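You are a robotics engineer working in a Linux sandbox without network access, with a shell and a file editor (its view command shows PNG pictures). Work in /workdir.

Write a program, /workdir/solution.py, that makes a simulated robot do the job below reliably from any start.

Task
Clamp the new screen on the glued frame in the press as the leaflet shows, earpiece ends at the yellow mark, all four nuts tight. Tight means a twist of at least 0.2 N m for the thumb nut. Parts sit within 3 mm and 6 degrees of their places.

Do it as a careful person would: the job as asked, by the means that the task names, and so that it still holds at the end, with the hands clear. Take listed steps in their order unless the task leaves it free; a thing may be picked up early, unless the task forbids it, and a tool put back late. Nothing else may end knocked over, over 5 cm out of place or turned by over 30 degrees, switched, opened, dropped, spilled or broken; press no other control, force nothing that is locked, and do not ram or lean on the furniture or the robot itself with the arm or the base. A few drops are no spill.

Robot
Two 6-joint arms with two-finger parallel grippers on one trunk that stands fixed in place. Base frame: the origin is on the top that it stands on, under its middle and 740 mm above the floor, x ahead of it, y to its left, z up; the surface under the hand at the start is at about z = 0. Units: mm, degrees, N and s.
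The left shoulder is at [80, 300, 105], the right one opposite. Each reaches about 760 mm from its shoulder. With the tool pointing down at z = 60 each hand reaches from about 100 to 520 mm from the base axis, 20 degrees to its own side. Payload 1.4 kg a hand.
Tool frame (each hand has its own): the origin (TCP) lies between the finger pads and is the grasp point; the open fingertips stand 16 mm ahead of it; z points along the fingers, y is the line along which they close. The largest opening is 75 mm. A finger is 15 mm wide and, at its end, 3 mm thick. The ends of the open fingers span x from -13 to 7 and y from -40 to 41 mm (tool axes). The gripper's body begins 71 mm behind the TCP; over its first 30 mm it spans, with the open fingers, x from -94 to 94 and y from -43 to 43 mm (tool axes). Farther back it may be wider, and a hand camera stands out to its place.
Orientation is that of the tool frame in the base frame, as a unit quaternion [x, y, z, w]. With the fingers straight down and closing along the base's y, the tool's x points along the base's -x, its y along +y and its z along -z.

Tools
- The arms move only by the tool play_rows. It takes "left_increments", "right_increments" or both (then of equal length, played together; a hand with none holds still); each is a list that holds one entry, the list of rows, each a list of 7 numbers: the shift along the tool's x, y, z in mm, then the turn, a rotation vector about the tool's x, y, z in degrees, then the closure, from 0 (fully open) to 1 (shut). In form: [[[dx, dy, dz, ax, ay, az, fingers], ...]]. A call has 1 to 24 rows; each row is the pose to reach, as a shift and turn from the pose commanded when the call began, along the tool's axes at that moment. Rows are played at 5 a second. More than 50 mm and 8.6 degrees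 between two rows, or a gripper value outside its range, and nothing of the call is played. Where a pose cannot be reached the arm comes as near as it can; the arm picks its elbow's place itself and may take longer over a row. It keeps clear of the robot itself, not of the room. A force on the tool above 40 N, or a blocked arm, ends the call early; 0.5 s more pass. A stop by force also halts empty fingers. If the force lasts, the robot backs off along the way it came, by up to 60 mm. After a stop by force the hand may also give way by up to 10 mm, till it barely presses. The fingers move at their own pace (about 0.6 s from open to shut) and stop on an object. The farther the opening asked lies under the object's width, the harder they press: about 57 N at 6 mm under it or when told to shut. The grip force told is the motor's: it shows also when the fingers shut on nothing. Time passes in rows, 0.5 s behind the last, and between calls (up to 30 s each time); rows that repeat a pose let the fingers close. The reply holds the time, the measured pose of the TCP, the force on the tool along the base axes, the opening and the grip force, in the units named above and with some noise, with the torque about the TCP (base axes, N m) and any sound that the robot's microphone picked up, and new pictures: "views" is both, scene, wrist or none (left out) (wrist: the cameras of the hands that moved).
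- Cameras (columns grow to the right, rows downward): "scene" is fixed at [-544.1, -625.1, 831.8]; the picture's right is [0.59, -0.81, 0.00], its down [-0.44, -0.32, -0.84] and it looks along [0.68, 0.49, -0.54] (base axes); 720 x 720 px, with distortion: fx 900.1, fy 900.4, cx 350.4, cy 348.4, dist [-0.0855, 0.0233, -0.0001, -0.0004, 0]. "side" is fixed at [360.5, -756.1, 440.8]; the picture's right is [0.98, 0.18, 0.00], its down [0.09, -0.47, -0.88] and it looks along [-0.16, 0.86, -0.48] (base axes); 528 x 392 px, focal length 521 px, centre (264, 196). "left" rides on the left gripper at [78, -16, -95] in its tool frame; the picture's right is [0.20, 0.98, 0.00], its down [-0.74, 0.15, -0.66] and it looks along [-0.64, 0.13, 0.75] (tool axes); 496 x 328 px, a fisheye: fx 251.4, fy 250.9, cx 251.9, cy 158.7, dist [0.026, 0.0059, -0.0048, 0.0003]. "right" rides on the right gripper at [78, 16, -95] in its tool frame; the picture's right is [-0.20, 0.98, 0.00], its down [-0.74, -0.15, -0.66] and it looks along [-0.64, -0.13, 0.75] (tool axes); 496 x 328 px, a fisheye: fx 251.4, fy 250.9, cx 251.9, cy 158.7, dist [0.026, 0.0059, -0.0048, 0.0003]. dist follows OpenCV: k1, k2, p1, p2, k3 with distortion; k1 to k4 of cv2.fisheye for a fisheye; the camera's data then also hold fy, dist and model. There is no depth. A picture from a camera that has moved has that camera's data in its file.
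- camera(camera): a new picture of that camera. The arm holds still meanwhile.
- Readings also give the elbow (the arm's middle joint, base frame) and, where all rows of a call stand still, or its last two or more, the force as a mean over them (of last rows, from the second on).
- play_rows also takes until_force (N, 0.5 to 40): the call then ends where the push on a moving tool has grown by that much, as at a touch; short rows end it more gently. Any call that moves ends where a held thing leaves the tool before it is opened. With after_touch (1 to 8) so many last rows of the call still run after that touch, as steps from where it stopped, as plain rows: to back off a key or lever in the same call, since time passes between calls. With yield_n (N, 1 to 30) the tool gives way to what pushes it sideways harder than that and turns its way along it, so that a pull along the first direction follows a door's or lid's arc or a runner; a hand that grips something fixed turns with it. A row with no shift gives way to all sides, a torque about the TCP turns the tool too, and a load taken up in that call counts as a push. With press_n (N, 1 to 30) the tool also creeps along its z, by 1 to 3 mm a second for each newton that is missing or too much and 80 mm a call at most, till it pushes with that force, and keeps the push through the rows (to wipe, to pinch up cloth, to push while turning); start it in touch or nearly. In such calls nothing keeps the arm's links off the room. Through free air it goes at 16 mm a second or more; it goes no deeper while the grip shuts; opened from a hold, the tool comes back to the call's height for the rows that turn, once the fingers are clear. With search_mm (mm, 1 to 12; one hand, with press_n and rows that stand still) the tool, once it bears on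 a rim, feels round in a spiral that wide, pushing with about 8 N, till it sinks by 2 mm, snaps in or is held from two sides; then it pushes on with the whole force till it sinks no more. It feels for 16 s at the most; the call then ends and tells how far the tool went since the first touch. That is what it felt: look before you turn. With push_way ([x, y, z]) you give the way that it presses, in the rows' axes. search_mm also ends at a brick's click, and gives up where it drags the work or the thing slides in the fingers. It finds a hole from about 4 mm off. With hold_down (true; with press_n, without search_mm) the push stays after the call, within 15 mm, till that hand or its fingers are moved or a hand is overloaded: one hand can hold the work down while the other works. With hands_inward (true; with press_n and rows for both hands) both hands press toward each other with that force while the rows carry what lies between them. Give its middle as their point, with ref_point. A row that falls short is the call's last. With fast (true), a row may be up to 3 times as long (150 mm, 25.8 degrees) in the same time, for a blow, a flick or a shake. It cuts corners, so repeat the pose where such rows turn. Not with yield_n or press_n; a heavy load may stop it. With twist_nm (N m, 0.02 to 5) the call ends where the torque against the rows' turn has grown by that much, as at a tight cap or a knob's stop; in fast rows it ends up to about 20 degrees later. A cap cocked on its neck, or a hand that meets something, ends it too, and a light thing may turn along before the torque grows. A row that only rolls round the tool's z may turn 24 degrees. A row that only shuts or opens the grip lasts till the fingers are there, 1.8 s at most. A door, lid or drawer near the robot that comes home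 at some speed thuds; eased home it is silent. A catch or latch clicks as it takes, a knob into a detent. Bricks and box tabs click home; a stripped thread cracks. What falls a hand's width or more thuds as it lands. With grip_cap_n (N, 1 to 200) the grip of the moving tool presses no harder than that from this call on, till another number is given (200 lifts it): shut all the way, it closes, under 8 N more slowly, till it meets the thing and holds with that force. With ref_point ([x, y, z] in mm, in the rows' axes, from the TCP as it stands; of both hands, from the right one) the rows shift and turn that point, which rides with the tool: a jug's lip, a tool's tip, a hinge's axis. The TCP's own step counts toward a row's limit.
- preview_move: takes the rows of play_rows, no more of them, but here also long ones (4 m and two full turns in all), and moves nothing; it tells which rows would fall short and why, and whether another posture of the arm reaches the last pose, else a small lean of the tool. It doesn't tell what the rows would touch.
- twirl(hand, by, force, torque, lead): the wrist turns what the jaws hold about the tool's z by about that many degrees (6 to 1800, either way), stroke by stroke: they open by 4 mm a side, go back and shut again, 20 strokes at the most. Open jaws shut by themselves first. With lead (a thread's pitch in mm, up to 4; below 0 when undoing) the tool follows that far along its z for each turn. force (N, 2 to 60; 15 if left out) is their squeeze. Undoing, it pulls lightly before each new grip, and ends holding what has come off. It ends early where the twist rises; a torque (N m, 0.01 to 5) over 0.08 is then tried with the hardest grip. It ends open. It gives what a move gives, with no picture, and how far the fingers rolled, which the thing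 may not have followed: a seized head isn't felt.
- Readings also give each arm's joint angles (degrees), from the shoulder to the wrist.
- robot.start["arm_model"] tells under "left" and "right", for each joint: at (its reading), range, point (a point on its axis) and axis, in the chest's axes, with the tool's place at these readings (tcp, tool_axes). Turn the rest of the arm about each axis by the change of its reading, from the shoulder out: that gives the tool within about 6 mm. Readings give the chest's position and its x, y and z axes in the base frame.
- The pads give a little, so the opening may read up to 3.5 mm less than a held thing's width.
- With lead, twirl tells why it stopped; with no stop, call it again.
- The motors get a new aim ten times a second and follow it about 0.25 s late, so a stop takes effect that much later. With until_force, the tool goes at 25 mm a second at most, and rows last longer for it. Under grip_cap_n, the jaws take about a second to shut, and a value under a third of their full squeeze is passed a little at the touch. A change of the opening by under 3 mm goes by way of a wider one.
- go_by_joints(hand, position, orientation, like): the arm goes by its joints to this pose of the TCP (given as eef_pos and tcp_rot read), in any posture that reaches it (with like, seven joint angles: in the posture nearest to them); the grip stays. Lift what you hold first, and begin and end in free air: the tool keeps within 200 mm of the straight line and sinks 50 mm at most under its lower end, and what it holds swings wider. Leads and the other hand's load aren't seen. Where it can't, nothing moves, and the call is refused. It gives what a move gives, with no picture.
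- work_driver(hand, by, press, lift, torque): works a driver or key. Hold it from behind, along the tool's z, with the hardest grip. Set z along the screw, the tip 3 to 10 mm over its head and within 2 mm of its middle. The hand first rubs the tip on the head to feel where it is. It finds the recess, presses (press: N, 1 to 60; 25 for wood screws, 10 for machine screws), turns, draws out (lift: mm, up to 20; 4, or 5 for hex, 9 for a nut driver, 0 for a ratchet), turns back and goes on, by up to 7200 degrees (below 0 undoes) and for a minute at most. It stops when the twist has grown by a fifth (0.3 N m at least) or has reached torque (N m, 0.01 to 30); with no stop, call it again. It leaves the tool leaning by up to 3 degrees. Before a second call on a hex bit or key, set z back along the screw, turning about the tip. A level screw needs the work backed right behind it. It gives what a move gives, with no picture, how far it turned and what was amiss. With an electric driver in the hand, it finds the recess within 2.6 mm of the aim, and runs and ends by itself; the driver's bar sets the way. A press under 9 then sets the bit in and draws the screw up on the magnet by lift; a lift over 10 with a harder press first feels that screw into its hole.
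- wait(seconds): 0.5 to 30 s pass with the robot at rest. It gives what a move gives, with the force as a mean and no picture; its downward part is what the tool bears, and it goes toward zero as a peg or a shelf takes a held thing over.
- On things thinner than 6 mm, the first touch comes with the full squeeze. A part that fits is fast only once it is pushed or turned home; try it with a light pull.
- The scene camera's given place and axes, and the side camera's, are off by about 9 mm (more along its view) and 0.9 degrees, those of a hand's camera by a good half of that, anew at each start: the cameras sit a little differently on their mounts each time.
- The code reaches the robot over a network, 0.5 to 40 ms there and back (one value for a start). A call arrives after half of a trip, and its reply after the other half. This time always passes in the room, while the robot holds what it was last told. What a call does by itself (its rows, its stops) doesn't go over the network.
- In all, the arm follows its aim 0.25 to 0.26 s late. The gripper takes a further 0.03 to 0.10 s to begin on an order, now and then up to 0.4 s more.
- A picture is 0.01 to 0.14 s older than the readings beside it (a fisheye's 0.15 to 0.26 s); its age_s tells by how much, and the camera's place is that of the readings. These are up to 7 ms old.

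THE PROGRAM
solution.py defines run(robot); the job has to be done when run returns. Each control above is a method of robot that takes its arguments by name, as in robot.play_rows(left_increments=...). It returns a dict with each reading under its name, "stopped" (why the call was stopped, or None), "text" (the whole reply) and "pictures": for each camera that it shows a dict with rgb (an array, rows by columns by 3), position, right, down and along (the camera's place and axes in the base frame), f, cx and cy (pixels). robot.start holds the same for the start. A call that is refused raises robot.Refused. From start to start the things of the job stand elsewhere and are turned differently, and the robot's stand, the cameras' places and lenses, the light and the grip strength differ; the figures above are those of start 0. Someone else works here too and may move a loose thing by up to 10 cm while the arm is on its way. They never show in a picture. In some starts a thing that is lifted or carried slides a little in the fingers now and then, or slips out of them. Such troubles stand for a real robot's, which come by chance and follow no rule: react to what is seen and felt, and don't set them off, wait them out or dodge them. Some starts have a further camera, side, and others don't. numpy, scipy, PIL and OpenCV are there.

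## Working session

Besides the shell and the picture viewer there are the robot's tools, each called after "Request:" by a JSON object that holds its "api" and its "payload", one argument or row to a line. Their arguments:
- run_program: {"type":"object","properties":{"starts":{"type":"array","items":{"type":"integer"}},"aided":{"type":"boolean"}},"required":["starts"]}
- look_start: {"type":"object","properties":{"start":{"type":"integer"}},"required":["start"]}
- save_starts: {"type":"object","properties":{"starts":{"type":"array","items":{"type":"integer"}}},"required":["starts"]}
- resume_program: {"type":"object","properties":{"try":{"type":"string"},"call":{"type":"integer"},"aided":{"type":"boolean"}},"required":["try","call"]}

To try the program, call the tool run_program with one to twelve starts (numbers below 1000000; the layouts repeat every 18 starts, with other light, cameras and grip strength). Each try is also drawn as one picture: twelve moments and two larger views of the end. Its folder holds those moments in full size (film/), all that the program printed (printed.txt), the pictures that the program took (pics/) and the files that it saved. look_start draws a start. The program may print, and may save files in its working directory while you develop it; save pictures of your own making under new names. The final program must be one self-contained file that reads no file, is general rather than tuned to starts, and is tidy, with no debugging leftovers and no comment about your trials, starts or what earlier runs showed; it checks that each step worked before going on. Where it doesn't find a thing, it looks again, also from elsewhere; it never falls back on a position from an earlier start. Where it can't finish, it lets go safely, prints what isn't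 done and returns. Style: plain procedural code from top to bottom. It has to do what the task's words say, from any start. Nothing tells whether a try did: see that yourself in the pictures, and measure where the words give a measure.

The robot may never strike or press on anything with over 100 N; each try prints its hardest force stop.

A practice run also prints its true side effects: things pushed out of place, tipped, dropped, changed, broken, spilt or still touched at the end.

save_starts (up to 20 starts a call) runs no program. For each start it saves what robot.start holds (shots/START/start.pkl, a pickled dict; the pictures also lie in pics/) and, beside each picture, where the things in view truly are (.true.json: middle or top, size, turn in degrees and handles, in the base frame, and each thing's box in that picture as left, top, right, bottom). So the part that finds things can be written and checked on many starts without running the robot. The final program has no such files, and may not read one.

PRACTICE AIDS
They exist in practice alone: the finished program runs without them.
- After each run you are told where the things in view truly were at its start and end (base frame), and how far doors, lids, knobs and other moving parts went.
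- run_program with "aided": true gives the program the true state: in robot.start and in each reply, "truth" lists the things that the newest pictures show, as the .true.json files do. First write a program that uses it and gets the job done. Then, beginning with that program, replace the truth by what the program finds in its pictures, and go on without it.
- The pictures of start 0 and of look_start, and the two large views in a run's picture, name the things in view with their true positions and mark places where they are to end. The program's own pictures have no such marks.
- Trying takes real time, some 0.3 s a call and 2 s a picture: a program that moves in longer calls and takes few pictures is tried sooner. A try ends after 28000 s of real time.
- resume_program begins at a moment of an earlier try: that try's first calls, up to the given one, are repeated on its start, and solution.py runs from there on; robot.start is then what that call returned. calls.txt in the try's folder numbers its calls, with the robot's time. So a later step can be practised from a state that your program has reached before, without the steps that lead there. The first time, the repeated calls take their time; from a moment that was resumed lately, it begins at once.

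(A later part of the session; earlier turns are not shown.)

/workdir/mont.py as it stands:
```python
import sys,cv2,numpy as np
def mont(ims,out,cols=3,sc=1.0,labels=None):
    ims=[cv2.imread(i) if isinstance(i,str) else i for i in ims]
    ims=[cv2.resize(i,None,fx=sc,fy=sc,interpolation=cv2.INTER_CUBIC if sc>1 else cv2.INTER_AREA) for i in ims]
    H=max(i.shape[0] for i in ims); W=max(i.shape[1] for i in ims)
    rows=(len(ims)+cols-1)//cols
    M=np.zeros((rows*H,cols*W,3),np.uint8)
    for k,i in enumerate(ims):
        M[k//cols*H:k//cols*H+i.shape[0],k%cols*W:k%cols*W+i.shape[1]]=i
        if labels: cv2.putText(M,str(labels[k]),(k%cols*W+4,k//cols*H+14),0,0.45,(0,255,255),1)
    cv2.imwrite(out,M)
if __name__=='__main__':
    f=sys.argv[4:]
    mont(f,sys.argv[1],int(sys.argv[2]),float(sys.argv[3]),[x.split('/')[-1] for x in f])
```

```bash
cd /workdir && cat src/f_handling.py
```

```text
# ---------------------------------------------------------------- getting about

PARKED = (45, 0, 95, 80, 0, 0)
# A dying wiggle works each joint to the middle of its friction.
WIGGLE = np.outer([1.6, -1.4, 1.2, -1, 0.8, -0.6, 0.3, 0], [1, 1, -1, 1, 1, 1] * FRICTION_LAG)


def closure_for(width):
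    return float(np.clip(1 - width / 75, 0, 1))


def tool_pose(arm):
    return true_pose(arm, arm.joints)


def raised(arm, joints, rise):
    """A posture with the tool that much higher, leaning or moved outward where the arm cannot keep it as it is."""
    pose = shift(rise * UP) @ true_pose(arm, joints)
    outward = unit((pose[:3, 3] - foot_of(arm)[:3, 3]) * [1, 1, 0])
    leans, shifts = (a.ravel() for a in np.meshgrid(np.radians(np.arange(40)), np.linspace(0, min(max(rise - 20, 0), 40), 5)))
    options = joints_for(arm, shift(np.outer(shifts, outward)) @ pose
                         @ twist(np.outer(leans, [0, 0, 0, *pose[:3, :3].T @ np.cross(outward, UP)])))
    merit = np.minimum(joint_room(options), 2) - 8 * leans + (rise > 20) * 0.1 * np.minimum(elbow_room(arm, options), 10) - 0.02 * shifts
    return np.clip(options[np.argmax(merit)], JOINT_LOW + 0.02, JOINT_HIGH - 0.02)


def travel(robot, arm, target, closure=None, onward=()):
    """Go to a posture by the lowest way that is clear of everything.

    Gives False, without moving, where the robot finds that the arm cannot get there and through the onward postures.
    """
    heights = widened(obstacle_maps()[-1], 12)
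    points = gripper_points(arm.opening, arm)
    if arm.held:
        points = np.vstack([points, solid(arm.held)])
    ways = []
    for tucked, rise in product((False, True), (0, 25, 50, 80, 120)):
        ends = [raised(arm, joints, rise) for joints in (arm.command, target)]
        middle = [np.array([end[0], -0.1, 1.6, 1.35, end[4], end[5]]) for end in ends] if tucked else []
        stations = [ends[0], *middle, ends[1]]
        path = np.vstack([between(arm, start, end, 20) for start, end in zip(stations, stations[1:])])
        placed = apply(true_pose(arm, path), points)
        gap = (placed[..., 2] - height_at(heights, placed)).min()
        ways.append((max(0, 18 - gap) + 0.01 * rise + 2 * tucked, path, (stations if rise else middle) + [target]))
    ways.sort(key=lambda way: way[0])
    for cost, path, stations in ways:
        if cost < ways[0][0] + 8 and within_reach(robot, arm, np.vstack([path[::len(path) // 18 + 1], target, *onward])):
            note('  travel', arm.name, cost, len(stations))  #D
            glide(robot, arm, *stations, stride=35.0, closure=closure)
            return True
    return False


def park(robot, arms):
    for arm in arms:
        parked = mirrored(arm, PARKED)
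        if np.abs(arm.command - parked).max() > 0.01 and not travel(robot, arm, parked):
            restart_rows(robot, arm, raised(arm, arm.joints, 100))
            restart_rows(robot, arm, parked)


def hover(robot, arm, pose, closure=None):
    """Bring the hand over a pose, with the other one out of the way. False where it could not go down to the pose."""
    park(robot, [other for other in ARMS if other is not arm])
    joints = joints_for(arm, pose)
    arrived = travel(robot, arm, raised(arm, joints, HOVER), closure, [raised(arm, joints, 20), joints])
    if not arrived:
        shun(arm, pose, 20)
    return arrived


def line_to(arm, pose, stride):
    """Commands that take the tool straight to a pose, and how far they must run ahead for the joints' friction."""
    start = tool_pose(arm)
    step = step_between(start, pose)
    count = int(max(np.linalg.norm(step[:3]) / stride, np.linalg.norm(step[3:]) / 0.08)) + 1
    line = joints_for(arm, start @ twist(np.outer(np.arange(1, count + 1) / count, step)))
    if joint_room(line[-1]) < -1.5 or line[-1, 2] < FOREARM_BEND + 0.05:
        raise Setback(f'the {arm.name} arm does not reach there')
    return line + arm.droop, np.clip(line[-1] - arm.joints, -FRICTION_LAG, FRICTION_LAG)


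def slide(robot, arm, pose, stride=15.0):
    """Move straight to a pose and wiggle there; gives what is left of the way, along the axes of the press."""
    line, lead = line_to(arm, pose, stride)
    play(robot, arm, np.vstack([line[:-1] + lead, line[-1] + WIGGLE]))
    return pose[:3, 3] - tool_pose(arm)[:3, 3]


def settle(robot, arm, pose, within):
    """Come to rest at a pose in free air, and learn how far the joints droop there."""
    for _ in range(3):
        miss = slide(robot, arm, pose)
        if np.linalg.norm(miss) > 9:
            shun(arm, pose, 2)
            raise Setback(f'something is in the way of the {arm.name} hand')
        arm.droop = np.clip(arm.droop + 0.4 * np.clip(joints_for(arm, pose) - arm.joints, -FRICTION_LAG, FRICTION_LAG), -0.02, 0.02)
        note('  settle', miss, np.degrees(arm.droop))  #D
        if np.linalg.norm(miss) < within:
            break


def withdraw(robot, arm, rise=HOVER):
    line = np.array([raised(arm, arm.joints, height) for height in np.linspace(0, rise, int(rise / 10) + 2)[1:]])
    play(robot, arm, line + arm.droop + np.clip(line[-1] - arm.joints, -FRICTION_LAG, FRICTION_LAG))


def set_jaws(robot, arm, width):
    play(robot, arm, [arm.command] * 3, closure_for(width))


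def grips(arm, kind):
    return arm.closure == 1 and abs(arm.opening + 1 - kind.width) < 3


# ---------------------------------------------------------------- close looks

def observe(robot, arm, of=None):
    """Look, and correct by it the arm's bearings and the pose of what the hand holds. of: a part to be fitted next."""
    if arm.held and not grips(arm, arm.held.kind):
        raise Setback(f'the {arm.held.kind.name} has slipped from the fingers')
    view = look(robot, arm)
    view.heights = widened(table_map(), 1.5)
    if arm.held:
        fit_held(arm, view)
        blank_out(view, view.free, outline(apply(inverse(arm.mount), solid(arm.held)), np.zeros(3)), 4)
    take_bearings(view)
    note('  bearings', view.fit.matched, view.fit.sighted, arm.missed[:3], np.degrees(arm.missed[3:]))  #D
    view.heights = widened(table_map(of), 1.5) if of else view.heights
    return view


def behind_fingers(points, eye, opening):
    """Which of these points, in tool axes, a finger hides from the eye."""
    x, y, z = np.moveaxis(points[:, None] + unit(eye - points)[:, None] * np.arange(2, 70, 1.5)[:, None], -1, 0)
    inside = (z < 17) & (x < 6.5) & (x > np.interp(z, FINGER_DEPTH, FINGER_BACK) - 1)
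    across = np.abs(y) - opening / 2
    return np.any(inside & (across > -0.3) & (across < np.interp(z, FINGER_DEPTH, FINGER_THICKNESS) + 1), 1)


def fit_held(arm, view):
    """Find how the part in the hand lies: it can have slid along the pads and turned about their axis."""
    part, pads = arm.held, shift(-2, 0, 10)
    seat = inverse(pads) @ squared(part.kind, part.pose)

    def edges(view, transform):
        return [(apply(seat, points), directions @ seat[:3, :3].T, cue,
                 clear & ~behind_fingers(apply(arm.mount @ transform @ seat, points), arm.mount[:3, 3], arm.opening))
                for points, directions, cue, clear in part_edges(part.kind, view, transform @ seat)]

    def fitted(guess, spread, reaches):
        return fit_pose(guess, spread, [view], lambda view, poses: inverse(arm.mount) @ poses, edges, reaches, whole=True)

    fit = fitted(pads, [1, 0.25, 0.7, 0.005, 0.012, 0.005], (5, 3, 2, 2))
    slips = [(0, 0, 0), (0, 4, 0), (0, 0, 0.2), (0, 0, -0.2), (4, 0, 0), (-4, 0, 0)] + [(11, 0, 0), (-11, 0, 0)] * (not part.kind.round)
    slid = max((fitted(pads @ twist([x, 0, z, 0, angle, 0]), [3, 0.25, 3, 0.005, 0.12, 0.005], (10, 6, 4, 3, 2))
                for x, z, angle in slips), key=lambda fit: fit.score)
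    note('  held', fit.matched, fit.sighted, fit.score, step_between(pads, fit.pose) * [1, 1, 1, 57, 57, 57], 'slid', slid.score, step_between(pads, slid.pose) * [1, 1, 1, 57, 57, 57], 'SLID' * int(slid.score > max(fit.score + 0.15, 0.55) and slid.matched > 20))  #D
    if slid.score > max(fit.score + 0.15, 0.55) and slid.matched > 20:
        fit = slid
    if fit.share > 0.45:
        part.pose = fit.pose @ seat


def refit(robot, arm, part, views):
    """Add a look at a loose part to the views that there are of it, and correct its pose."""
    views.append(observe(robot, arm, part))
    fit = best_fit(part.kind, part.pose[:3, 3], heading_of(part.pose), views, floor_map(), (14, 9, 6, 4, 3, 2))
    note('  close fit', fit and (fit.pose[:3, 3] - part.pose[:3, 3]), fit and (round(fit.score, 2), round(fit.colour, 2), round(fit.pose[2, 2], 2)))  #D
    if not fit or fit.score < 0.4 or fit.colour < 0.35:
        TABLE.mistaken.append(part)
        raise Setback(f'the {part.kind.name} is not where it was')
    part.pose = fit.pose


def inspect(robot, part):
    """Take a close look at a part for which there seems to be no grasp."""
    maps = obstacle_maps()
    poses = shift(part.pose[:3, 3] + 30 * UP) @ np.array([pointing(*way) for way in product(range(0, 360, 20), (0, 20, 40))])
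    costs = np.array([pose_costs(arm, poses, 75, maps, HOVER) for arm in ARMS])
    side, way = np.unravel_index(np.argmin(costs), costs.shape)
    if np.isfinite(costs.min()) and hover(robot, ARMS[side], poses[way], 0):
        refit(robot, ARMS[side], part, [])


# ---------------------------------------------------------------- taking and setting down

def take(robot, plan):
    """Look at a part from close by, plan anew by that look, grasp it and lift it. Gives the plan followed, or None."""
    arm, part, kind, views = plan.arm, plan.part, plan.part.kind, []
    while not views or np.abs(raised(arm, joints_for(arm, plan.pose @ plan.grasp), HOVER) - arm.joints).max() > 0.25:
        if len(views) > 3 or not hover(robot, arm, plan.pose @ plan.grasp, closure_for(open_width(kind))):
            return None
        refit(robot, arm, part, views)
        allowance, plan = plan.cost + 3, plan_move(part, [arm])
        if not plan or plan.cost > allowance:
            return None
    tool = plan.pose @ plan.grasp
    if not within_reach(robot, arm, joints_for(arm, shift(np.outer([20, 0], UP)) @ tool)):
        return shun(arm, tool, 20)
    slide(robot, arm, shift(20 * UP) @ tool)
    settle(robot, arm, tool, 1.3)
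    before = inverse(tool_pose(arm)) @ plan.pose
    set_jaws(robot, arm, 0)
    note('  grip', arm.opening, arm.force, 'tilt', np.degrees(np.arccos(-tool[2, 2])), plan.direct, plan.cost)  #D
    if not grips(arm, kind):
        set_jaws(robot, arm, open_width(kind))
        shun(arm, tool, 1)
        raise Setback(f'the fingers missed the {kind.name}')
    TABLE.loose.remove(part)
    arm.held = Record(kind=kind, pose=squared(kind, before), origin=plan.pose)
    withdraw(robot, arm)
    observe(robot, arm)
    return plan


def held_pose(arm):
    return tool_pose(arm) @ arm.held.pose


def holding_at(arm, pose, height):
    """The tool's pose that puts the held part so high over a pose."""
    return shift(np.multiply.outer(height, UP)) @ pose @ inverse(HELD_BIAS @ arm.held.pose)


def let_go(robot, arm, gap):
    """Take the load off the part, open the fingers and draw them up."""
    play(robot, arm, [arm.joints + arm.droop])
    set_jaws(robot, arm, arm.held.kind.width + gap)
    arm.held = None
    withdraw(robot, arm)


def set_down(robot, arm):
    """Put the held part on a spare place or, for want of one, back where it was."""
    kind, maps = arm.held.kind, obstacle_maps()
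    places = spare_places(kind, maps)
    for _ in range(4):
        cost, pose = best_rest(arm, kind, inverse(arm.held.pose), maps, places)
        pose = pose if np.isfinite(cost) else arm.held.origin
        note('  set down', cost, pose[:3, 3], pose[2, 2])  #D
        if hover(robot, arm, holding_at(arm, pose, 0)):
            break
    else:
        raise Setback(f'there is no place to set the {kind.name} down')
    observe(robot, arm)
    settle(robot, arm, holding_at(arm, pose, 6), 1.2)
    slide(robot, arm, holding_at(arm, pose, -1.5), 2.0)
    let_go(robot, arm, 12)
    TABLE.loose.append(Record(kind=kind, pose=pose))
    refit(robot, arm, TABLE.loose[-1], [])


# ---------------------------------------------------------------- putting a part in the press

def poke(robot, arm, seat, aim, height):
    """Lift the held part a little and bring it down again, with the joints' friction taken up beforehand.

    It is aimed at a point of that height, counted from the seat, and 6 mm beyond. Gives where it came to rest.
    """
    line = joints_for(arm, holding_at(arm, shift(*aim, height) @ seat, np.array([7, 3, 1.5, 0, -2, -4, -6])))
    lead = FRICTION_LAG * np.sign(line[-1] - line[0])
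    rows = [raised(arm, arm.joints, 4) - lead, line[0] - 2 * lead, line[0] - lead, line + lead]
    play(robot, arm, np.vstack(rows) + arm.droop)
    return (tool_pose(arm) @ HELD_BIAS @ arm.held.pose)[:3, 3] - seat[:3, 3]


def push_home(robot, arm, seat):
    """Push a part that has entered down to its seat. False where it stays well above it."""
    for depth in (2.5, 8):
        slide(robot, arm, holding_at(arm, seat, -depth), 4.0)
        height = held_pose(arm)[2, 3] - seat[2, 3]
        note('  pushed', height, arm.force)  #D
        if height < 1.8:
            break
    return height < (8 if arm.held.kind in (SPACER, BAR) else 3.5)   # these drop the rest of the way by themselves


def insert(robot, arm, seat, finish):
    """Feel for the hole or stud with short pokes, each where it most likely is after the misses so far.

    finish(robot, arm, seat) takes a part on from where it has entered, and tells whether that went well.
    """
    kind, entry = arm.held.kind, ENTRY[arm.held.kind]
    spots = np.stack(np.meshgrid(*[np.arange(-5, 5.1, 0.2)] * 2, indexing='ij'), -1)
    chance = 1 / (1 + (spots ** 2).sum(2) / 3) ** 3
    drift, catch = np.zeros(2), 0.7 if kind is PEG else 1.3
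    for attempt in range(20):
        aim = spots[np.unravel_index(np.argmax(cv2.GaussianBlur(chance, (0, 0), 3)), chance.shape)]
        if attempt % 5 == 0:
            slide(robot, arm, holding_at(arm, seat, entry + 9))
            observe(robot, arm)
            drift += 0.8 * np.clip(aim - poke(robot, arm, seat, aim + drift, entry + 9)[:2], -3, 3)   # a rehearsal in the air
        landing = poke(robot, arm, seat, aim + drift, entry) - entry * UP
        note('  poke', aim, landing, drift, arm.force)  #D
        if landing[2] > -2.1:
            drift += 0.6 * np.clip(aim - landing[:2], -2, 2)
        elif finish(robot, arm, shift(*landing[:2], 0) @ seat):
            return True
        else:
            slide(robot, arm, holding_at(arm, shift(*landing[:2], 0) @ seat, entry + 5), 5.0)
        chance *= 1 - 0.85 * np.exp(-(np.linalg.norm(spots - landing[:2], axis=2) / catch) ** 3)
    withdraw(robot, arm)
    return False


def sits_at(kind, goal, views):
    """Whether the views show a part of this kind at a place in the press."""
    expected = shift(0, 0, 3 * (kind is NUT)) @ goal   # a nut is at first only just on its thread
    fit = fit_part(kind, expected, [2, 2, 1.2, 0.03, 0.03, 0.03], views, (8, 6, 4, 3, 2))
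    miss = step_between(expected, fit.pose)
    note('  sits', fit.pose[:3, 3] - goal[:3, 3], np.degrees(miss[3:]), fit.score, fit.sighted, fit.colour)  #D
    shows = fit.score > 0.4 and fit.colour > 0.35 or kind.round and fit.score > 0.8
    return shows and np.abs(miss[:3]).max() < 3.2 and np.abs(miss[3:]).max() < 0.1


def place(robot, arm):
    """Put the held part in the press, trying other places and postures where one fails."""
    kind = arm.held.kind
    for _ in range(4):
        cost, goal, seat = best_seat(arm, kind, inverse(arm.held.pose), obstacle_maps())
        note('  goal', goal[:3, 3], cost)  #D
        if cost > 16:
            break
        if not hover(robot, arm, holding_at(arm, seat, 0)):
            continue
        observe(robot, arm)
        if seat_costs(arm, kind, seat[None], inverse(arm.held.pose), obstacle_maps())[0] > cost + 8:
            continue
        if insert(robot, arm, seat, thread_on if kind is NUT else push_home):
            part = Record(kind=kind, pose=goal, turns=arm.held.turns if kind is NUT else 0)
            let_go(robot, arm, 7)
            if not sits_at(kind, goal, [observe(robot, arm)]):
                raise Setback(f'the {kind.name} does not sit in its place')
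            return TABLE.placed.append(part)
        shun(arm, holding_at(arm, seat, 0), 6)
    set_down(robot, arm)
```

```bash
cd /workdir && cat src/g_nuts.py src/h_job.py src/y_debug.py src/z_main.py
```

```text
# ---------------------------------------------------------------- the nuts

NUT_TRAVEL = 3.4     # turns, and mm, from where a nut takes its thread to where it meets the spacer
NUT_OPENING = 42.0
TIGHT = 0.45         # N m as read; of this the wrist's own friction is about 0.1
WRIST_STIFFNESS = 8.0   # N m for each radian that the command runs ahead of a tight nut


def swing(robot, arm, middle, grasp, start, end, **options):
    """Turn the tool about the vertical through a point, from one heading to another."""
    line = joints_for(arm, shift(middle) @ turn('z', np.linspace(start, end, int(abs(end - start) / 0.13) + 2)) @ grasp)
    return play(robot, arm, line[1:] + arm.droop + FRICTION_LAG * np.tanh(np.diff(line, axis=0) / 0.002), **options)


def stroke_costs(arm, middle, grasp, headings, maps):
    poses = shift(middle) @ turn('z', headings) @ grasp
    return np.where(joint_room(joints_for(arm, poses)) > 3, pose_costs(arm, poses, NUT_OPENING, maps, 20), np.inf)


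def thread_on(robot, arm, seat):
    """Turn the held nut, resting on the tip of its stud, on to the thread, and try it with a light pull."""
    grasp, middle, start = inverse(HELD_BIAS @ arm.held.pose), seat[:3, 3], heading_of(seat)
    headings = start - np.radians(np.arange(0, 240, 4))
    blocked = np.append(stroke_costs(arm, middle + NUT_TRAVEL * UP, grasp, headings, obstacle_maps()) > 14, True)
    end = headings[np.argmax(blocked[1:])]
    nut, arm.held = arm.held, None   # should the arm stop now, the nut is to stay on its stud
    swing(robot, arm, middle + UP, grasp, start, end)
    height = (tool_pose(arm) @ nut.pose)[2, 3]
    line, lead = line_to(arm, shift(*middle[:2], height + 6) @ turn('z', end) @ grasp, 2.0)
    play(robot, arm, line + lead)
    arm.held, nut.turns = nut, (start - end) / (2 * np.pi)
    note('  threaded', np.degrees(start - end), height, held_pose(arm)[2, 3] - height, arm.force, arm.opening)  #D
    if held_pose(arm)[2, 3] < height + 1.6 and height < middle[2] + NUT_TRAVEL + 2:
        return True
    if slide(robot, arm, shift(middle + 13 * UP) @ turn('z', end) @ grasp, 3.0)[2] > 5:
        return True
    swing(robot, arm, middle + 13 * UP, grasp, end, start)
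    return False


def plan_strokes(nut):
    """The arm, the grasp and the first and last heading of the longest stroke that can be made on a nut."""
    maps, middle, strokes = obstacle_maps(nut), nut.pose[:3, 3], []
    for arm, tilt in product(ARMS, (8, 15, 22, 29, 36)):
        grasp, outward = pinch(0, tilt, NUT.half, -3), middle - foot_of(arm)[:3, 3]
        headings = np.arctan2(outward[1], outward[0]) + np.radians(np.arange(180, -181, -4))
        usable = stroke_costs(arm, middle, grasp, headings, maps) < 7
        for run in np.split(np.arange(len(headings)), np.flatnonzero(np.diff(usable)) + 1):
            if usable[run[0]] and len(run) > 8:
                at_hand = np.abs(arm.command - mirrored(arm, PARKED)).max() > 0.01
                strokes.append((len(run) + 15 * at_hand - abs(tilt - 15) / 3, arm, grasp, *headings[run[[0, -1]]]))
    if not strokes:
        raise Setback('neither hand can turn one of the nuts')
    return max(strokes, key=lambda stroke: stroke[0])[1:]


def screw(robot, arm, middle, grasp, start, end):
    """Turn a gripped nut clockwise toward a heading: briskly while it runs free, else in small steps till it is tight.

    Gives the heading that was reached, and whether the nut is tight.
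    """
    heading, torque, free_steps = start, 0.0, 0
    while heading > end + 0.01 and torque < TIGHT:
        if free_steps >= 2:
            stopped = swing(robot, arm, middle, grasp, heading, end, twist_nm=0.12, may_stop=True)['stopped']
            turned = heading_of(turn('z', -(heading + end) / 2) @ tool_pose(arm) @ inverse(grasp))
            heading, torque, free_steps = (heading + end) / 2 + turned if stopped else end, 0.0, 0
        else:
            step = np.clip((TIGHT + 0.15 - torque) / WRIST_STIFFNESS, 0.025, 0.06)
            swing(robot, arm, middle, grasp, heading, heading - step)
            heading, torque = heading - step, arm.torque[2]
            free_steps = free_steps + 1 if torque < 0.17 else 0
        note('    screw', np.degrees(start - heading), arm.torque[2], np.degrees(arm.command - arm.joints)[5], arm.force, arm.opening)  #D
    return heading, torque >= TIGHT


def run_down(robot, nut, turns):
    """Turn a nut, stroke by stroke, till it has made so many turns in all or is tight. Tells whether it is tight."""
    def middle():
        return nut.pose[:3, 3] + max(0, NUT_TRAVEL - nut.turns) * UP

    arm, grasp, start, end = plan_strokes(nut)
    note('nut', arm.name, nut.pose[:2, 3], nut.turns, turns, np.degrees(start - end), np.degrees(np.arccos(-grasp[2, 2])))  #D
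    if not hover(robot, arm, shift(middle()) @ turn('z', start) @ grasp, closure_for(NUT_OPENING)):
        raise Setback('the hand cannot get at one of the nuts')
    observe(robot, arm)
    while True:
        slide(robot, arm, shift(middle()) @ turn('z', start) @ grasp)
        set_jaws(robot, arm, 0)
        if not grips(arm, NUT):
            TABLE.placed.remove(nut)
            raise Setback('one of the nuts is not on its stud')
        heading, tight = screw(robot, arm, middle(), grasp, start, max(end, start - 2 * np.pi * max(turns - nut.turns, 0.04)))
        nut.turns += (start - heading) / (2 * np.pi)
        set_jaws(robot, arm, NUT_OPENING)
        if tight or nut.turns > turns - 0.1:
            withdraw(robot, arm, 30)
            return tight
        swing(robot, arm, middle(), grasp, heading, start)


def tighten(robot):
    """One round over the nuts, crosswise, so that the bars come down evenly. Tells whether all were tight as found."""
    nuts = [part for goal in NUT.goals for part in TABLE.placed if part.pose is goal]
    turns = max(NUT_TRAVEL - 0.5, min(nut.turns for nut in nuts) + 0.8)
    before = [nut.turns for nut in nuts]
    tight = [run_down(robot, nut, turns) for nut in nuts]
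    note('round', tight, np.array([nut.turns for nut in nuts]))  #D
    return all(tight) and max(nut.turns - earlier for nut, earlier in zip(nuts, before)) < 10 / 360


# ---------------------------------------------------------------- the job

SURVEY = [(45, 0, 95, 80, 10, -50), (35, 5, 95, 75, 20, -65), (25, 10, 90, 75, 25, -60), (20, -5, 100, 70, 0, -55),
          (-5, 15, 85, 75, 30, -80), (-5, 0, 95, 75, 20, -90), (-20, -5, 100, 75, 5, -95), (-10, 5, 90, 65, 0, 20),
          (-40, 15, 75, 70, 0, 0), (-70, 5, 95, 80, -20, 70)]
READY = (10, 5, 90, 65, 0, 0)


def survey_postures(arm, round_number):
    """Where an arm looks from; each round a little differently."""
    change = np.array([7, 2, -4, 0, 8, 15]) * np.sin(round_number * np.array([2.0, 1.1, 1.1, 0, 4.0, 5.0]))
    return [mirrored(arm, posture + change) for posture in SURVEY]


def prepare(robot):
    """Calibrate the hand cameras and the arms, and find the press, the leaflet and the parts."""
    take_readings(robot.start)
    views = []
    for arm in ARMS:
        restart_rows(robot, arm, mirrored(arm, READY))
        glide(robot, arm, backward(arm, shift(380, 400 * arm.side, 260) @ pointing(25 * arm.side, 60)))
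        fingers = [look(robot, arm)]
        set_jaws(robot, arm, 25)
        arm.mount = calibrate_mount(arm, fingers + [look(robot, arm)]).pose
        for round_number in range(3):
            own = []
            for posture in survey_postures(arm, round_number):
                glide(robot, arm, posture, closure=0)
                own.append(look(robot, arm))
            glide(robot, arm, mirrored(arm, READY), mirrored(arm, PARKED))
            if calibrate_arm(arm, own):
                break
        else:
            raise Setback('the press is not to be seen')
        views += own
    find_leaflet(views)
    find_parts(views)


def next_kind():
    """The first kind of part, in the order of the leaflet, that is not all in the press; None if there is none."""
    return next((kind for kind in KINDS if free_goals(kind)), None)


def survey(robot, round_number):
    """Look the whole table over again, and the press for parts that went in after all."""
    views, kind = [], next_kind()
    park(robot, ARMS)
    for arm in ARMS:
        for posture in survey_postures(arm, round_number):
            glide(robot, arm, posture, closure=0)
            views.append(observe(robot, arm))
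            views[-1].heights = None
        glide(robot, arm, mirrored(arm, READY), mirrored(arm, PARKED))
    for goal in free_goals(kind) if kind else []:
        if sits_at(kind, goal, views_of(goal[:3, 3], views, 3)):
            TABLE.placed.append(Record(kind=kind, pose=goal, turns=0.0))
    find_parts(views)


def choose(parts):
    """The plan for the part to be moved next. One that lies on its side goes first, while it has the choice of places."""
    lying = cheapest(plan_move(part, ARMS) for part in parts if abs(part.pose[2, 2]) < 0.5)
    if lying and lying.cost < 24:
        return lying
    first = cheapest(plan_direct(part, ARMS, obstacle_maps(part)) for part in parts)
    return plan_move(first.part, ARMS) if first else cheapest(plan_move(part, ARMS) for part in parts)


def install(robot, kind):
    """Move one part of this kind a step nearer to its place: into the press, or to where it is easier to take."""
    parts = [part for part in TABLE.loose if part.kind is kind]
    plan = choose(parts)
    if not plan:
        for part in parts:
            inspect(robot, part)
        plan = choose(parts)
    if not plan:
        TABLE.mistaken += parts
        raise Setback(f'no {kind.name} is within reach' if parts else f'no {kind.name} is to be seen')
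    note(kind.name, plan.arm.name, plan.pose[:3, 3], plan.pose[2, 2], plan.direct, plan.cost)  #D
    plan = take(robot, plan)
    if plan:
        (place if plan.direct else set_down)(robot, plan.arm)


def free_hands(robot):
    """Lift the hands out of the work, set down what they still hold, and park them."""
    for arm in ARMS:
        if np.abs(arm.command - mirrored(arm, PARKED)).max() < 0.01:
            continue
        if not (arm.held and grips(arm, arm.held.kind)):
            arm.held = None
            set_jaws(robot, arm, arm.opening + 8)
        withdraw(robot, arm)
        if arm.held:
            observe(robot, arm)
            set_down(robot, arm)
        park(robot, [arm])


def assemble(robot):
    """Work through the leaflet; after each setback free the hands and look afresh. Tells whether all is done."""
    steps, setbacks, upset, rounds = [], [], False, 0
    while steps.count(len(TABLE.placed)) < 30 and setbacks.count(len(TABLE.placed)) < 7 and rounds < 10:
        steps.append(len(TABLE.placed))
        checkpoint(robot)  #D
        kind = next_kind()
        try:
            if upset:
                free_hands(robot)
                if kind:
                    survey(robot, len(setbacks))
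                upset = False
            elif kind:
                install(robot, kind)
            elif tighten(robot):
                return True
            else:
                rounds += 1
        except (Setback, robot.Refused) as problem:
            print(f'Setback: {problem}.')
            note('SETBACK', problem)  #D
            setbacks.append(len(TABLE.placed))
            upset = True
    return False
def snapshot():  #D
    part = lambda p: p and (KINDS.index(p.kind), p.pose, {k: v for k, v in p.__dict__.items() if k in ('turns', 'origin')})  #D
    return dict(arms=[dict(a.__dict__, held=part(a.held), sights=list(a.sights), shunned=list(a.shunned)) for a in ARMS], leaflet=TABLE.leaflet, loose=[part(p) for p in TABLE.loose], placed=[part(p) for p in TABLE.placed])  #D
def restore(s):  #D
    part = lambda p: p and Record(kind=KINDS[p[0]], pose=next((g for g in KINDS[p[0]].goals if np.allclose(g, p[1], atol=2.1) and np.allclose(g[:3, :3], p[1][:3, :3])), p[1]), **(p[2] if len(p) > 2 else {}))  #D
    for a, d in zip(ARMS, s['arms']): a.__dict__.update(d); a.held = part(a.held); a.sights = list(a.sights)  #D
    TABLE.leaflet, TABLE.loose, TABLE.placed = s['leaflet'], [part(p) for p in s['loose']], [part(p) for p in s['placed']]  #D
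class Counted:  #D
    def __init__(self, robot): self.robot, self.start, self.Refused, self.calls, self.t = robot, robot.start, robot.Refused, 0, 0  #D
    def __getattr__(self, name):  #D
        def call(**k):  #D
            r = getattr(self.robot, name)(**k); self.calls += 1; self.t = r.get('t', self.t); return r  #D
        return call  #D
def checkpoint(robot):  #D
    pickle.dump(snapshot(), open(f'state_{robot.calls}.pkl', 'wb')); note('== call', robot.calls, 't', robot.t, time.strftime('%T'), 'cpu', round(time.process_time()))  #D
    if robot.t > globals().get('LIMIT', 1e9) or len(TABLE.placed) >= globals().get('MOST', 99): raise SystemExit  #D


def run(robot):
    robot = Counted(robot); log('start', truth=robot.start.get('truth'))  #D
    try:
        if 'STATE' in globals(): restore(STATE); take_readings(robot.start); return assemble(robot)  #D
        prepare(robot)
    except (Setback, robot.Refused) as problem:
        print(f'Nothing is done: {problem}.')
        return
    done = assemble(robot)
    for _ in range(3):
        with suppress(Setback, robot.Refused):
            free_hands(robot)
    missing = [f'{len(free_goals(kind))} x {kind.name}' for kind in KINDS if free_goals(kind)]
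    if missing:
        print(f"Not in the press: {', '.join(missing)}.")
    print('The screen is clamped and all four nuts are tight.' if done else 'The nuts are not all tight.')
```

```bash
cd /workdir && cat summ.py | head -60; cat dv.py; cat t55.py; ls runs | tail -20; grep -n -A400 "^nut " runs/018_start17/notes.txt | grep -v "travel\|bearings" | head -150
```

```text
import sys,re
# compact one-line-per-attempt summary of notes.txt; -v keeps more; -q drops uneventful lines
V='-v' in sys.argv; Q='-q' in sys.argv
for d in [a for a in sys.argv[1:] if a[0]!='-']:
    print('##',d); line=''; pokes=0; out=[]
    for l in list(open(f'runs/{d}/notes.txt'))+['== end 0 t 0']:
        l=re.sub(r'\s+',' ',l.strip()).replace('[ ','[').replace(' ]',']'); l=re.sub(r'(\.\d)\d+',r'\1',l); l=re.sub(r'\.(?=[ \]])','',l)
        if pokes and not l.startswith(('poke','held','bearings')): line+=f' p{pokes}'; pokes=0
        if l.startswith('=='):
            if line: out.append(line)
            line='c'+l.split()[2]+' t'+l.split()[4].split('.')[0]
        elif l.startswith('poke'): pokes+=1
        elif l.startswith('held'): line+=' SLID'*('SLID' in l)
        elif l.startswith(('travel','bearings','settle','screw')): pass
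        elif l.startswith('preview'):
            w=' !'+('body' if 'body' in l else 'other' if 'other arm' in l else (re.findall(r'joint \d',l)+[l[-40:]])[0])
            if not line.endswith(w): line+=w
        elif l.startswith('close fit'): line+=' cf'+(l[10:].replace('(','').replace(')','') if V or 'None' in l else '')
        elif l.startswith('grip'): w=l.split(); line+=f' g{w[1]} tilt{w[-3].split(".")[0]}'
        elif l.startswith('goal'): line+=' >'+l[5:].replace(' ',',')
        elif l.startswith('pushed'): line+=' h'+l.split()[1]
        elif l.startswith('threaded'): line+=' thr'+'/'.join(l.split()[1:4])
        elif l.startswith('sits'): w=l.split(); line+=' s'+(l[5:] if V else w[-3]+'/'+w[-1])
        elif l.startswith('stop:'): line+=' TW' if 'torque grew' in l else ' STOP '+l[6:].replace('; the commanded pose is now the measured one','')[:110]
        elif l.startswith('nut '): line+=' n'+l.split()[1][0]+(l[l.index('['):] if V else '')
        elif l.startswith('round'): line+=' '+l.replace('True','T').replace('False','-').replace(', ','')
        else: line+=' | '+re.sub(r'(?<=\d)\.\d(?=[ \d.-]*\])','',l[:110]).replace('True','D').replace('False','R').replace('stop peg','peg').replace('thumb nut','nut')
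    key=lambda l:re.sub(r'^c\d+ t\d+| [\d.]+(?= !)','',l); rep=0
    for i,l in enumerate(out):
        if i and '!' in l and ' g' not in l and key(l)[:24]==key(out[i-1])[:24] and ' g' not in out[i-1]: rep+=1; continue
        if rep: print('   ... x',rep); rep=0
        if Q and re.search(r' 1.0 D [0-4]\.\d cf g\S+ tilt\d+ >\S+ p[1-6] (h\S+ |h\S+ h\S+ |thr\S+ )s0.[5-9]/(1.0|0.[5-9])$',l): continue
        print(l[:300])
    if rep: print('   ... x',rep)
from lib import *
import lib,glob,re,os
from mont import mont
from PIL import Image
KN={k.name:k for k in KINDS}
def readlog(d):
    L=[]
    with open(f'runs/{d}/log.pkl','rb') as f:
        while True:
            try: L.append(pickle.load(f))
            except Exception: break
    files=[f for f in sorted(glob.glob(f'runs/{d}/pics/*.png'),key=lambda f:int(os.path.basename(f).split('_')[0])) if re.search('_(left|right).png',f) and not os.path.basename(f).startswith('000_')]
    P=[]
    for i,e in enumerate(L):
        if e['tag']=='pic': e['truth']=L[i-1].get('truth'); e['t']=L[i-1].get('t'); e['i']=i; P.append(e)
    if len(files)>len(P): files=files[-len(P):] if P and not np.array_equal(np.array(Image.open(files[0]))[100,100:140,:3],P[0]['sig']) else files
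    for e,f in zip(P,files): e['file']=f; e['call']=int(os.path.basename(f).split('_')[0])
    return L,P
def view_of(e,state=None):
    restore(state or e['state']); arm=[a for a in ARMS if a.name==e['h']][0]; arm.joints=e['q']; arm.opening=e['w']
    return arm,make_view(arm,dict(e['pic'],rgb=np.array(Image.open(e['file']))[...,:3]))
def crop(v,c,half=(60,60),sc=4,draw=(),gain=1.0):
    M=np.array([[sc,0,-sc*(c[0]-half[0])],[0,sc,-sc*(c[1]-half[1])]],float)
    im=cv2.warpAffine(np.clip(255*(np.clip(v.rgb*gain,0,255)/255)**0.8,0,255).astype(np.uint8)[...,::-1].copy(),M,(2*half[0]*sc,2*half[1]*sc),flags=cv2.INTER_CUBIC)
    for pts,col in draw:
        for p in pixels(v,apply(inverse(v.camera),pts)):
            q=M@[*p,1]
            if np.abs(q).max()<5000: cv2.circle(im,(int(round(q[0])),int(round(q[1]))),1,col,-1)
    return im
def tcp_px(v,p=(0,0,16)): return pixels(v,apply(inverse(v.arm.mount),[p]))[0]
def overlay(arm,v):
    d=[(np.vstack([ring(3,24,h,12) for h in HOLES]+[ring(3,STUD_TOP,s,12) for s in STUDS]),(0,255,0))]
    if arm.held:
        T=tool_pose(arm)@arm.held.pose; k=arm.held.kind
        d.append((sample_line(outline(apply(T,k.body),v.camera[:3,3]),2)[0],(255,255,0)))
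        if k is PEG: d.append((apply(T,ring(2.5,-22,count=12)),(0,255,255)))
        for r,c in k.bores: d.append((apply(T,ring(r,k.half,c,12)),(0,255,255)))
    return d
def sheet(P,idx,half=(55,55),sc=3,cols=4,out='v/a.png',over=True,at=(0,0,16)):
    ims=[]
    for i in idx:
        arm,v=view_of(P[i]); ims.append(crop(v,tcp_px(v,at),half,sc,overlay(arm,v) if over else ()))
    mont(ims,out,cols,1,[f"{i} t{P[i]['t']:.0f}" for i in idx])
_c={}
def getlog(d):
    if d not in _c: _c[d]=readlog(d)
    return _c[d]
def pic_after(d,t,n=0):
    return [e for e in getlog(d)[1] if e['t']>t][n]
def origin(d):
    tr=getlog(d)[0][0]['truth']; pad=[t for t in tr if t['name']=='bed pad'][0]['centre']; return np.array([pad[0]-90,pad[1]-205,0])
def truth(d,e,name):
    return [((np.array(t['centre'])-origin(d)).round().astype(int).tolist(),t['tilt'],int(t['yaw'])) for t in e['truth'] or [] if name in t['name']]
class Sheet:
    def __init__(s): s.ims=[]; s.lab=[]
    def add(s,d,t,p=None,n=0,half=(40,40),sc=4,name=None,over=False):
        e=pic_after(d,t,n); arm,v=view_of(e)
        c=tcp_px(v) if p is None else pixels(v,apply(inverse(v.camera),[p]))[0]
        s.ims.append(crop(v,c,half,sc,overlay(arm,v) if over else [(np.array([p],float),(0,255,0))] if p is not None else [])); s.lab.append(f"{d} t{e['t']:.0f}")
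        if name: print(d,e['t'],truth(d,e,name))
        return arm,v
    def save(s,cols=3,out='v/a.png'): mont(s.ims,out,cols,1,s.lab)
from dv import *
def tl(G): return round(np.degrees(np.arctan2(G[0,2]*np.sign(G[1,1]) if abs(G[1,1])>.5 else -G[1,2]*np.sign(G[0,1]),-G[2,2])))
def why(p,arms=ARMS,top=4,direct=True):
    maps=obstacle_maps(p); print('part',p.kind.name,p.pose[:3,3],'axis',p.pose[:3,2],'feet',[foot_of(a)[:2,3].round() for a in ARMS])
    for arm in arms:
        res=[]; pts=gripper_points(open_width(p.kind),arm); rem=ramp(np.linalg.norm(pts-[0,0,10],axis=1),15,90)
        for poses,G,price,sq in grasps(p):
            if direct and not sq: continue
            T=poses@G; room=np.minimum(joint_room(joints_for(arm,T)),joint_room(joints_for(arm,shift(20*UP)@T))+1); c=pose_costs(arm,T,open_width(p.kind),maps,20)
            k=np.argmin(np.where(np.isfinite(c),c,1000-room)); t=T[k]
            if room[k]<-0.4: continue
            pl=apply(t,pts); gap=pl[:,2]-height_at(maps[0],pl)-3*rem; j=gap.argmin()
            s=best_seat(arm,p.kind,inverse(squared(p.kind,inverse(G))),maps)[0]
            res.append((min(c[k],50-min(gap[j],0))+min(s,60)+price,arm.name,'Gtilt',tl(G),'tilt',round(np.degrees(np.arccos(-t[2,2]))),'room',round(room[k],1),'gap',round(gap[j],1),pts[j].round(),'pick',round(c[k],1),'seat',round(s,1),'elbow',elbow_room(arm,joints_for(arm,t[None])).round()))
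        res.sort(key=lambda r:r[0])
        for r in res[:top]: print('  ',*r[1:])
def st(d,c):
    restore(pickle.load(open(f'runs/{d}/state_{c}.pkl','rb')))
if __name__=='__main__':
    for d,c in (('015_start9',58),('015_start9',225),('015_start17',183)):
        st(d,c); p=min([p for p in TABLE.loose if p.kind is PEG],key=lambda p:abs(p.pose[2,2])); why(p)
015_start17
015_start6
015_start8
015_start9
016_start17
017_start17
018_start0
018_start10
018_start12
018_start14
018_start15
018_start17
018_start2
018_start3
018_start4
018_start5
018_start7
018_start9
019_start14
019_start4
466:nut right [52. 38.] 0.41 2.9 232.0 8.0
469-    screw 3.44 0.05 0.15 [-1.4 -1.  -0.7] 24.2
470-    screw 6.88 0.03 0.5 [-0.5 -0.2  0.8] 24.2
471-    screw 232.0 0.03 0.2 [1.1 1.  0.7] 24.1
472-    screw 3.44 0.02 0.42 [-1.6 -2.4  0.1] 24.6
473-    screw 6.88 0.05 0.2 [-0.8  0.   0.9] 24.6
474-    screw 232.0 0.07 0.45 [0.  0.4 0.2] 24.6
475-    screw 3.44 0.07 0.72 [-4.4 -3.8 -0.1] 24.9
476-    screw 6.88 0.05 0.41 [-2.4 -1.9 -0.5] 24.9
477-    screw 232.0 -0.01 0.71 [-1.6 -0.4  0. ] 24.9
478-    screw 3.44 0.06 0.4 [-2.1 -3.3 -0.2] 24.5
479-    screw 6.88 0.05 0.68 [-0.8 -1.3  0.1] 24.5
480-    screw 200.0 0.0 0.71 [ 0.7 -0.1  0.4] 24.5
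481:nut right [-52. -38.] 0.42 2.9 224.0 15.0
484-    screw 3.44 0.05 0.11 [1.  2.  2.5] 24.4
485-    screw 6.88 0.04 0.78 [0.2 0.1 0.1] 24.4
486-    screw 224.0 0.0 0.39 [-1.   1.3 -0.1] 24.4
487-    screw 3.44 0.01 0.22 [1.4 0.7 1.4] 24.9
488-    screw 6.88 0.02 0.03 [1.1 3.6 2.5] 24.8
489-    screw 224.0 0.02 0.37 [-3.1 -1.4 -0.2] 24.8
490-    screw 3.44 0.02 0.2 [1.3 0.8 1.1] 24.3
491-    screw 6.88 0.06 0.23 [1.3 1.8 2.4] 24.3
492-    screw 224.0 0.03 0.49 [ 0.  -0.7 -1.3] 24.3
493-    screw 3.44 0.08 0.08 [1.6 1.5 1.1] 24.8
494-    screw 6.88 0.05 0.33 [1.  0.  1.1] 24.8
495-    screw 220.0 -0.01 0.3 [-1.8 -1.6 -0.4] 24.8
496:nut right [ 52. -38.] 0.42 2.9 224.0 15.0
499-    screw 3.44 0.04 0.51 [3.3 2.1 3.1] 24.6
500-    screw 6.88 0.0 0.31 [1.1 0.8 0.5] 24.6
501-    screw 224.0 0.05 0.74 [-1.4  0.1 -1.1] 24.2
502-    screw 3.44 0.04 0.38 [0.9 1.5 1.2] 24.9
503-    screw 6.88 0.09 0.35 [3.1 1.2 1.1] 24.9
504-    screw 224.0 0.03 0.66 [-1.8 -1.2  0.2] 24.9
505-    screw 3.44 0.04 0.58 [-0.1  0.5  0.3] 24.6
506-    screw 6.88 0.06 0.45 [0.9 0.2 0.8] 24.6
507-    screw 224.0 0.01 0.56 [-0.5  0.  -0.3] 24.6
508-    screw 3.44 0.03 0.63 [2.1 1.7 2.3] 24.6
509-    screw 6.88 0.0 0.23 [2.8 2.9 1.6] 24.6
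510-    screw 220.0 0.04 0.3 [-0.3 -0.1 -0.9] 24.6
511:nut right [-52.  38.] 0.42 2.9 224.0 15.0
514-    screw 3.44 0.04 0.7 [1.  1.4 0.5] 24.7
515-    screw 6.88 0.05 0.2 [1.2 1.8 1.8] 24.7
516-    screw 224.0 -0.01 0.21 [-1.5 -1.1 -0.2] 24.7
517-    screw 3.44 0.02 0.55 [0.3 1.3 1.4] 24.6
518-    screw 6.88 0.06 0.61 [2.1 2.3 0.5] 24.6
519-    screw 224.0 0.06 0.44 [-0.4 -1.2 -0.3] 24.6
520-    screw 3.44 0.03 0.37 [ 0.5 -0.1  0.9] 24.4
521-    screw 6.88 0.05 0.13 [1.1 0.7 1. ] 24.4
522-    screw 224.0 0.07 0.09 [-2.8 -2.8  0.3] 24.4
523-    screw 3.44 0.03 0.36 [0.  0.6 0.8] 24.6
524-    screw 6.88 0.06 0.39 [0.6 1.6 1.5] 24.6
525-    screw 220.0 0.02 0.31 [-1.3 -1.3 -0.2] 24.6
526-round [False, False, False, False] [2.9 2.9 2.9 2.9]
527-== call 739 t 1355.6 01:10:10 cpu 64
528:nut right [52. 38.] 2.9 3.7 232.0 8.0
531-    screw 3.44 0.02 0.5 [-3.1 -2.   0.3] 24.5
532-    screw 6.88 0.05 0.53 [-1.   0.2  0.7] 24.5
533-    screw 232.0 0.03 0.54 [-0.1  1.2  0.3] 24.5
534-    screw 3.44 0.05 0.85 [-0.3 -0.1 -0.2] 24.6
535-    screw 6.88 0.02 0.72 [-1.3  0.5  0.3] 24.6
536-    screw 56.0 0.02 0.4 [-1.7 -1.8 -0.5] 24.6
537:nut right [-52. -38.] 2.9 3.7 224.0 15.0
540-    screw 3.44 0.04 0.43 [-1.1 -1.1  0.7] 24.4
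541-    screw 6.88 0.07 0.52 [ 0.8 -0.2  1.7] 24.4
542-    screw 224.0 0.03 0.27 [-3.1 -2.5  0.9] 24.4
543-    screw 3.44 0.05 0.51 [1.8 1.2 1.7] 24.7
544-    screw 6.88 0.05 0.57 [1.5 2.2 1. ] 24.7
545-    screw 64.0 0.03 0.74 [ 0.2  1.2 -0.7] 24.7
546:nut right [ 52. -38.] 2.9 3.7 224.0 15.0
549-    screw 3.44 0.04 0.75 [-0.5  0.   1.4] 24.7
550-    screw 6.88 0.04 0.76 [0.8 0.7 1.9] 24.7
551-    screw 224.0 0.09 0.58 [-0.6  0.2 -0.6] 24.7
552-    screw 3.44 0.02 0.42 [2.5 2.  2.2] 24.2
553-    screw 6.88 0.04 0.44 [ 0.5 -0.4  0.3] 24.2
554-    screw 64.0 0.04 0.58 [4.  1.3 1.6] 24.2
555:nut right [-52.  38.] 2.9 3.7 224.0 15.0
558-    screw 3.44 0.01 0.46 [ 1.4 -0.1  1.3] 24.4
559-    screw 6.88 0.05 0.55 [1.2 0.3 1.6] 24.4
560-    screw 224.0 -0.01 0.86 [-1.3 -1.3  0.7] 24.4
561-    screw 3.44 0.07 0.13 [2.4 1.8 1. ] 24.6
562-    screw 6.88 0.06 0.63 [0.3 0.9 0.3] 24.6
563-    screw 64.0 0.04 0.82 [-1.3 -0.7 -3. ] 24.6
564-round [False, False, False, False] [3.7 3.7 3.7 3.7]
565-== call 816 t 1506.0 01:13:30 cpu 65
566:nut right [52. 38.] 3.7 4.5 232.0 8.0
569-    screw 3.44 0.06 0.3 [-3.6 -2.   0.6] 24.7
570-    screw 6.88 0.05 0.53 [0.3 0.9 1.8] 24.7
571-    screw 232.0 0.05 0.74 [1.9 2.1 1.6] 24.7
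572-    screw 3.44 0.06 0.56 [0.  0.5 0.3] 24.7
573-    screw 6.88 0.03 0.82 [-0.2  0.2  0.3] 24.7
574-    screw 56.0 -0.01 0.58 [-3.6 -4.3  0.3] 24.7
575:nut right [-52. -38.] 3.7 4.5 224.0 15.0
578-    screw 3.44 0.06 0.12 [2.5 0.8 2. ] 24.6
579-    screw 6.88 0.05 0.16 [1.4 2.4 1.5] 24.6
580-    screw 224.0 0.03 0.03 [-2.5 -1.6  0.7] 24.6
581-    screw 3.44 0.04 0.91 [-0.2  0.9  1. ] 24.2
582-    screw 6.88 0.04 0.67 [1.5 2.6 1.6] 24.2
583-    screw 64.0 0.03 0.46 [1.6 0.5 0.1] 24.2
584:nut right [ 52. -38.] 3.7 4.5 224.0 15.0
587-    screw 3.44 0.04 0.98 [1.5 0.7 1.1] 24.5
588-    screw 6.88 0.0 0.44 [1.6 1.7 1.9] 24.5
589-    screw 224.0 0.03 0.4 [-3.6 -0.9  0.3] 24.4
590-    screw 3.44 0.04 0.96 [-0.8  0.3  0.7] 24.8
591-    screw 6.88 0.06 0.97 [1.3 0.6 1.3] 24.8
592-    screw 64.0 0.02 0.5 [1.9 0.9 1.3] 24.8
593:nut right [-52.  38.] 3.7 4.5 224.0 15.0
596-    screw 3.44 0.07 0.53 [ 0.8 -0.7  1.4] 24.8
597-    screw 6.88 0.03 0.48 [0.8 0.7 1.6] 24.8
598-    screw 224.0 0.03 0.35 [-1.1  0.1 -0.3] 24.8
599-    screw 3.44 0.01 0.33 [1.1 2.1 2.7] 24.3
600-    screw 6.88 0.01 0.29 [1.2 2.4 1.6] 24.3
601-    screw 64.0 0.04 0.56 [-0.3  1.4 -1.8] 24.3
602-round [False, False, False, False] [4.5 4.5 4.5 4.5]
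603-== call 892 t 1653.2 01:17:59 cpu 66
604:nut right [52. 38.] 4.5 5.3 232.0 8.0
607-    screw 3.44 0.06 0.87 [-3.2 -1.1  0.3] 24.4
608-    screw 6.88 0.08 0.43 [-2.9 -1.6  0.6] 24.4
609-    screw 232.0 0.02 0.37 [1.  2.7 0.9] 24.3
610-    screw 3.44 0.08 0.95 [-2.7 -2.3  0.2] 24.6
611-    screw 6.88 0.05 0.77 [-0.3 -0.7  0.2] 24.6
612-    screw 56.0 0.07 0.4 [-2.8 -2.4 -0.2] 24.6
613:nut right [-52. -38.] 4.5 5.3 224.0 15.0
616-    screw 3.44 0.03 0.44 [1.4 2.  1.9] 24.5
617-    screw 6.88 0.03 0.5 [0.5 0.1 1. ] 24.5
618-    screw 224.0 0.02 0.7 [-0.7 -0.9 -0.4] 24.5
619-    screw 3.44 0.02 0.33 [1.9 2.3 1.6] 24.7
620-    screw 6.88 0.01 0.44 [2.  1.9 1. ] 24.8
621-    screw 64.0 0.06 0.68 [0.9 0.6 1.5] 24.8
622:nut right [ 52. -38.] 4.5 5.3 224.0 15.0
625-    screw 3.44 0.05 0.45 [1.6 2.  3.5] 24.6
626-    screw 6.88 0.06 0.49 [-0.1 -0.3  0.8] 24.6
627-    screw 224.0 0.04 0.87 [-2.8 -2.3 -0.3] 24.6
628-    screw 3.44 0.04 0.39 [1.8 2.5 1.5] 24.4
629-    screw 6.88 0.03 0.32 [2.  2.3 1.7] 24.4
630-    screw 64.0 0.06 0.34 [ 0.6  0.1 -0.3] 24.3
631:nut right [-52.  38.] 4.5 5.3 224.0 15.0
634-    screw 3.44 0.06 0.43 [0.3 1.5 1.5] 24.5
635-    screw 6.88 0.07 0.49 [0.8 1.8 1.8] 24.5
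636-    screw 224.0 0.03 0.56 [-3.4 -2.1  0.6] 24.2
637-    screw 3.44 -0.01 0.16 [1.2 2.2 1.6] 24.7
638-    screw 6.88 0.06 0.59 [2.7 1.7 1.2] 24.7
639-    screw 64.0 0.02 0.4 [2.  1.  0.3] 24.7
640-round [False, False, False, False] [5.3 5.3 5.3 5.3]
641-== call 968 t 1795.7 01:23:10 cpu 68
642:nut right [52. 38.] 5.3 6.1 232.0 8.0
645-    screw 3.44 0.01 0.66 [-2.9 -0.9 -0.7] 24.8
646-    screw 6.88 0.03 0.85 [-0.9 -1.6 -0.3] 24.8
647-    screw 232.0 0.17 1.48 [0.3 1.6 1.3] 24.8
648-    screw 3.44 0.2 1.3 [-3.2 -2.6  0. ] 24.8
649-    screw 6.3 0.16 1.7 [0.1 0.3 0.8] 24.8
```

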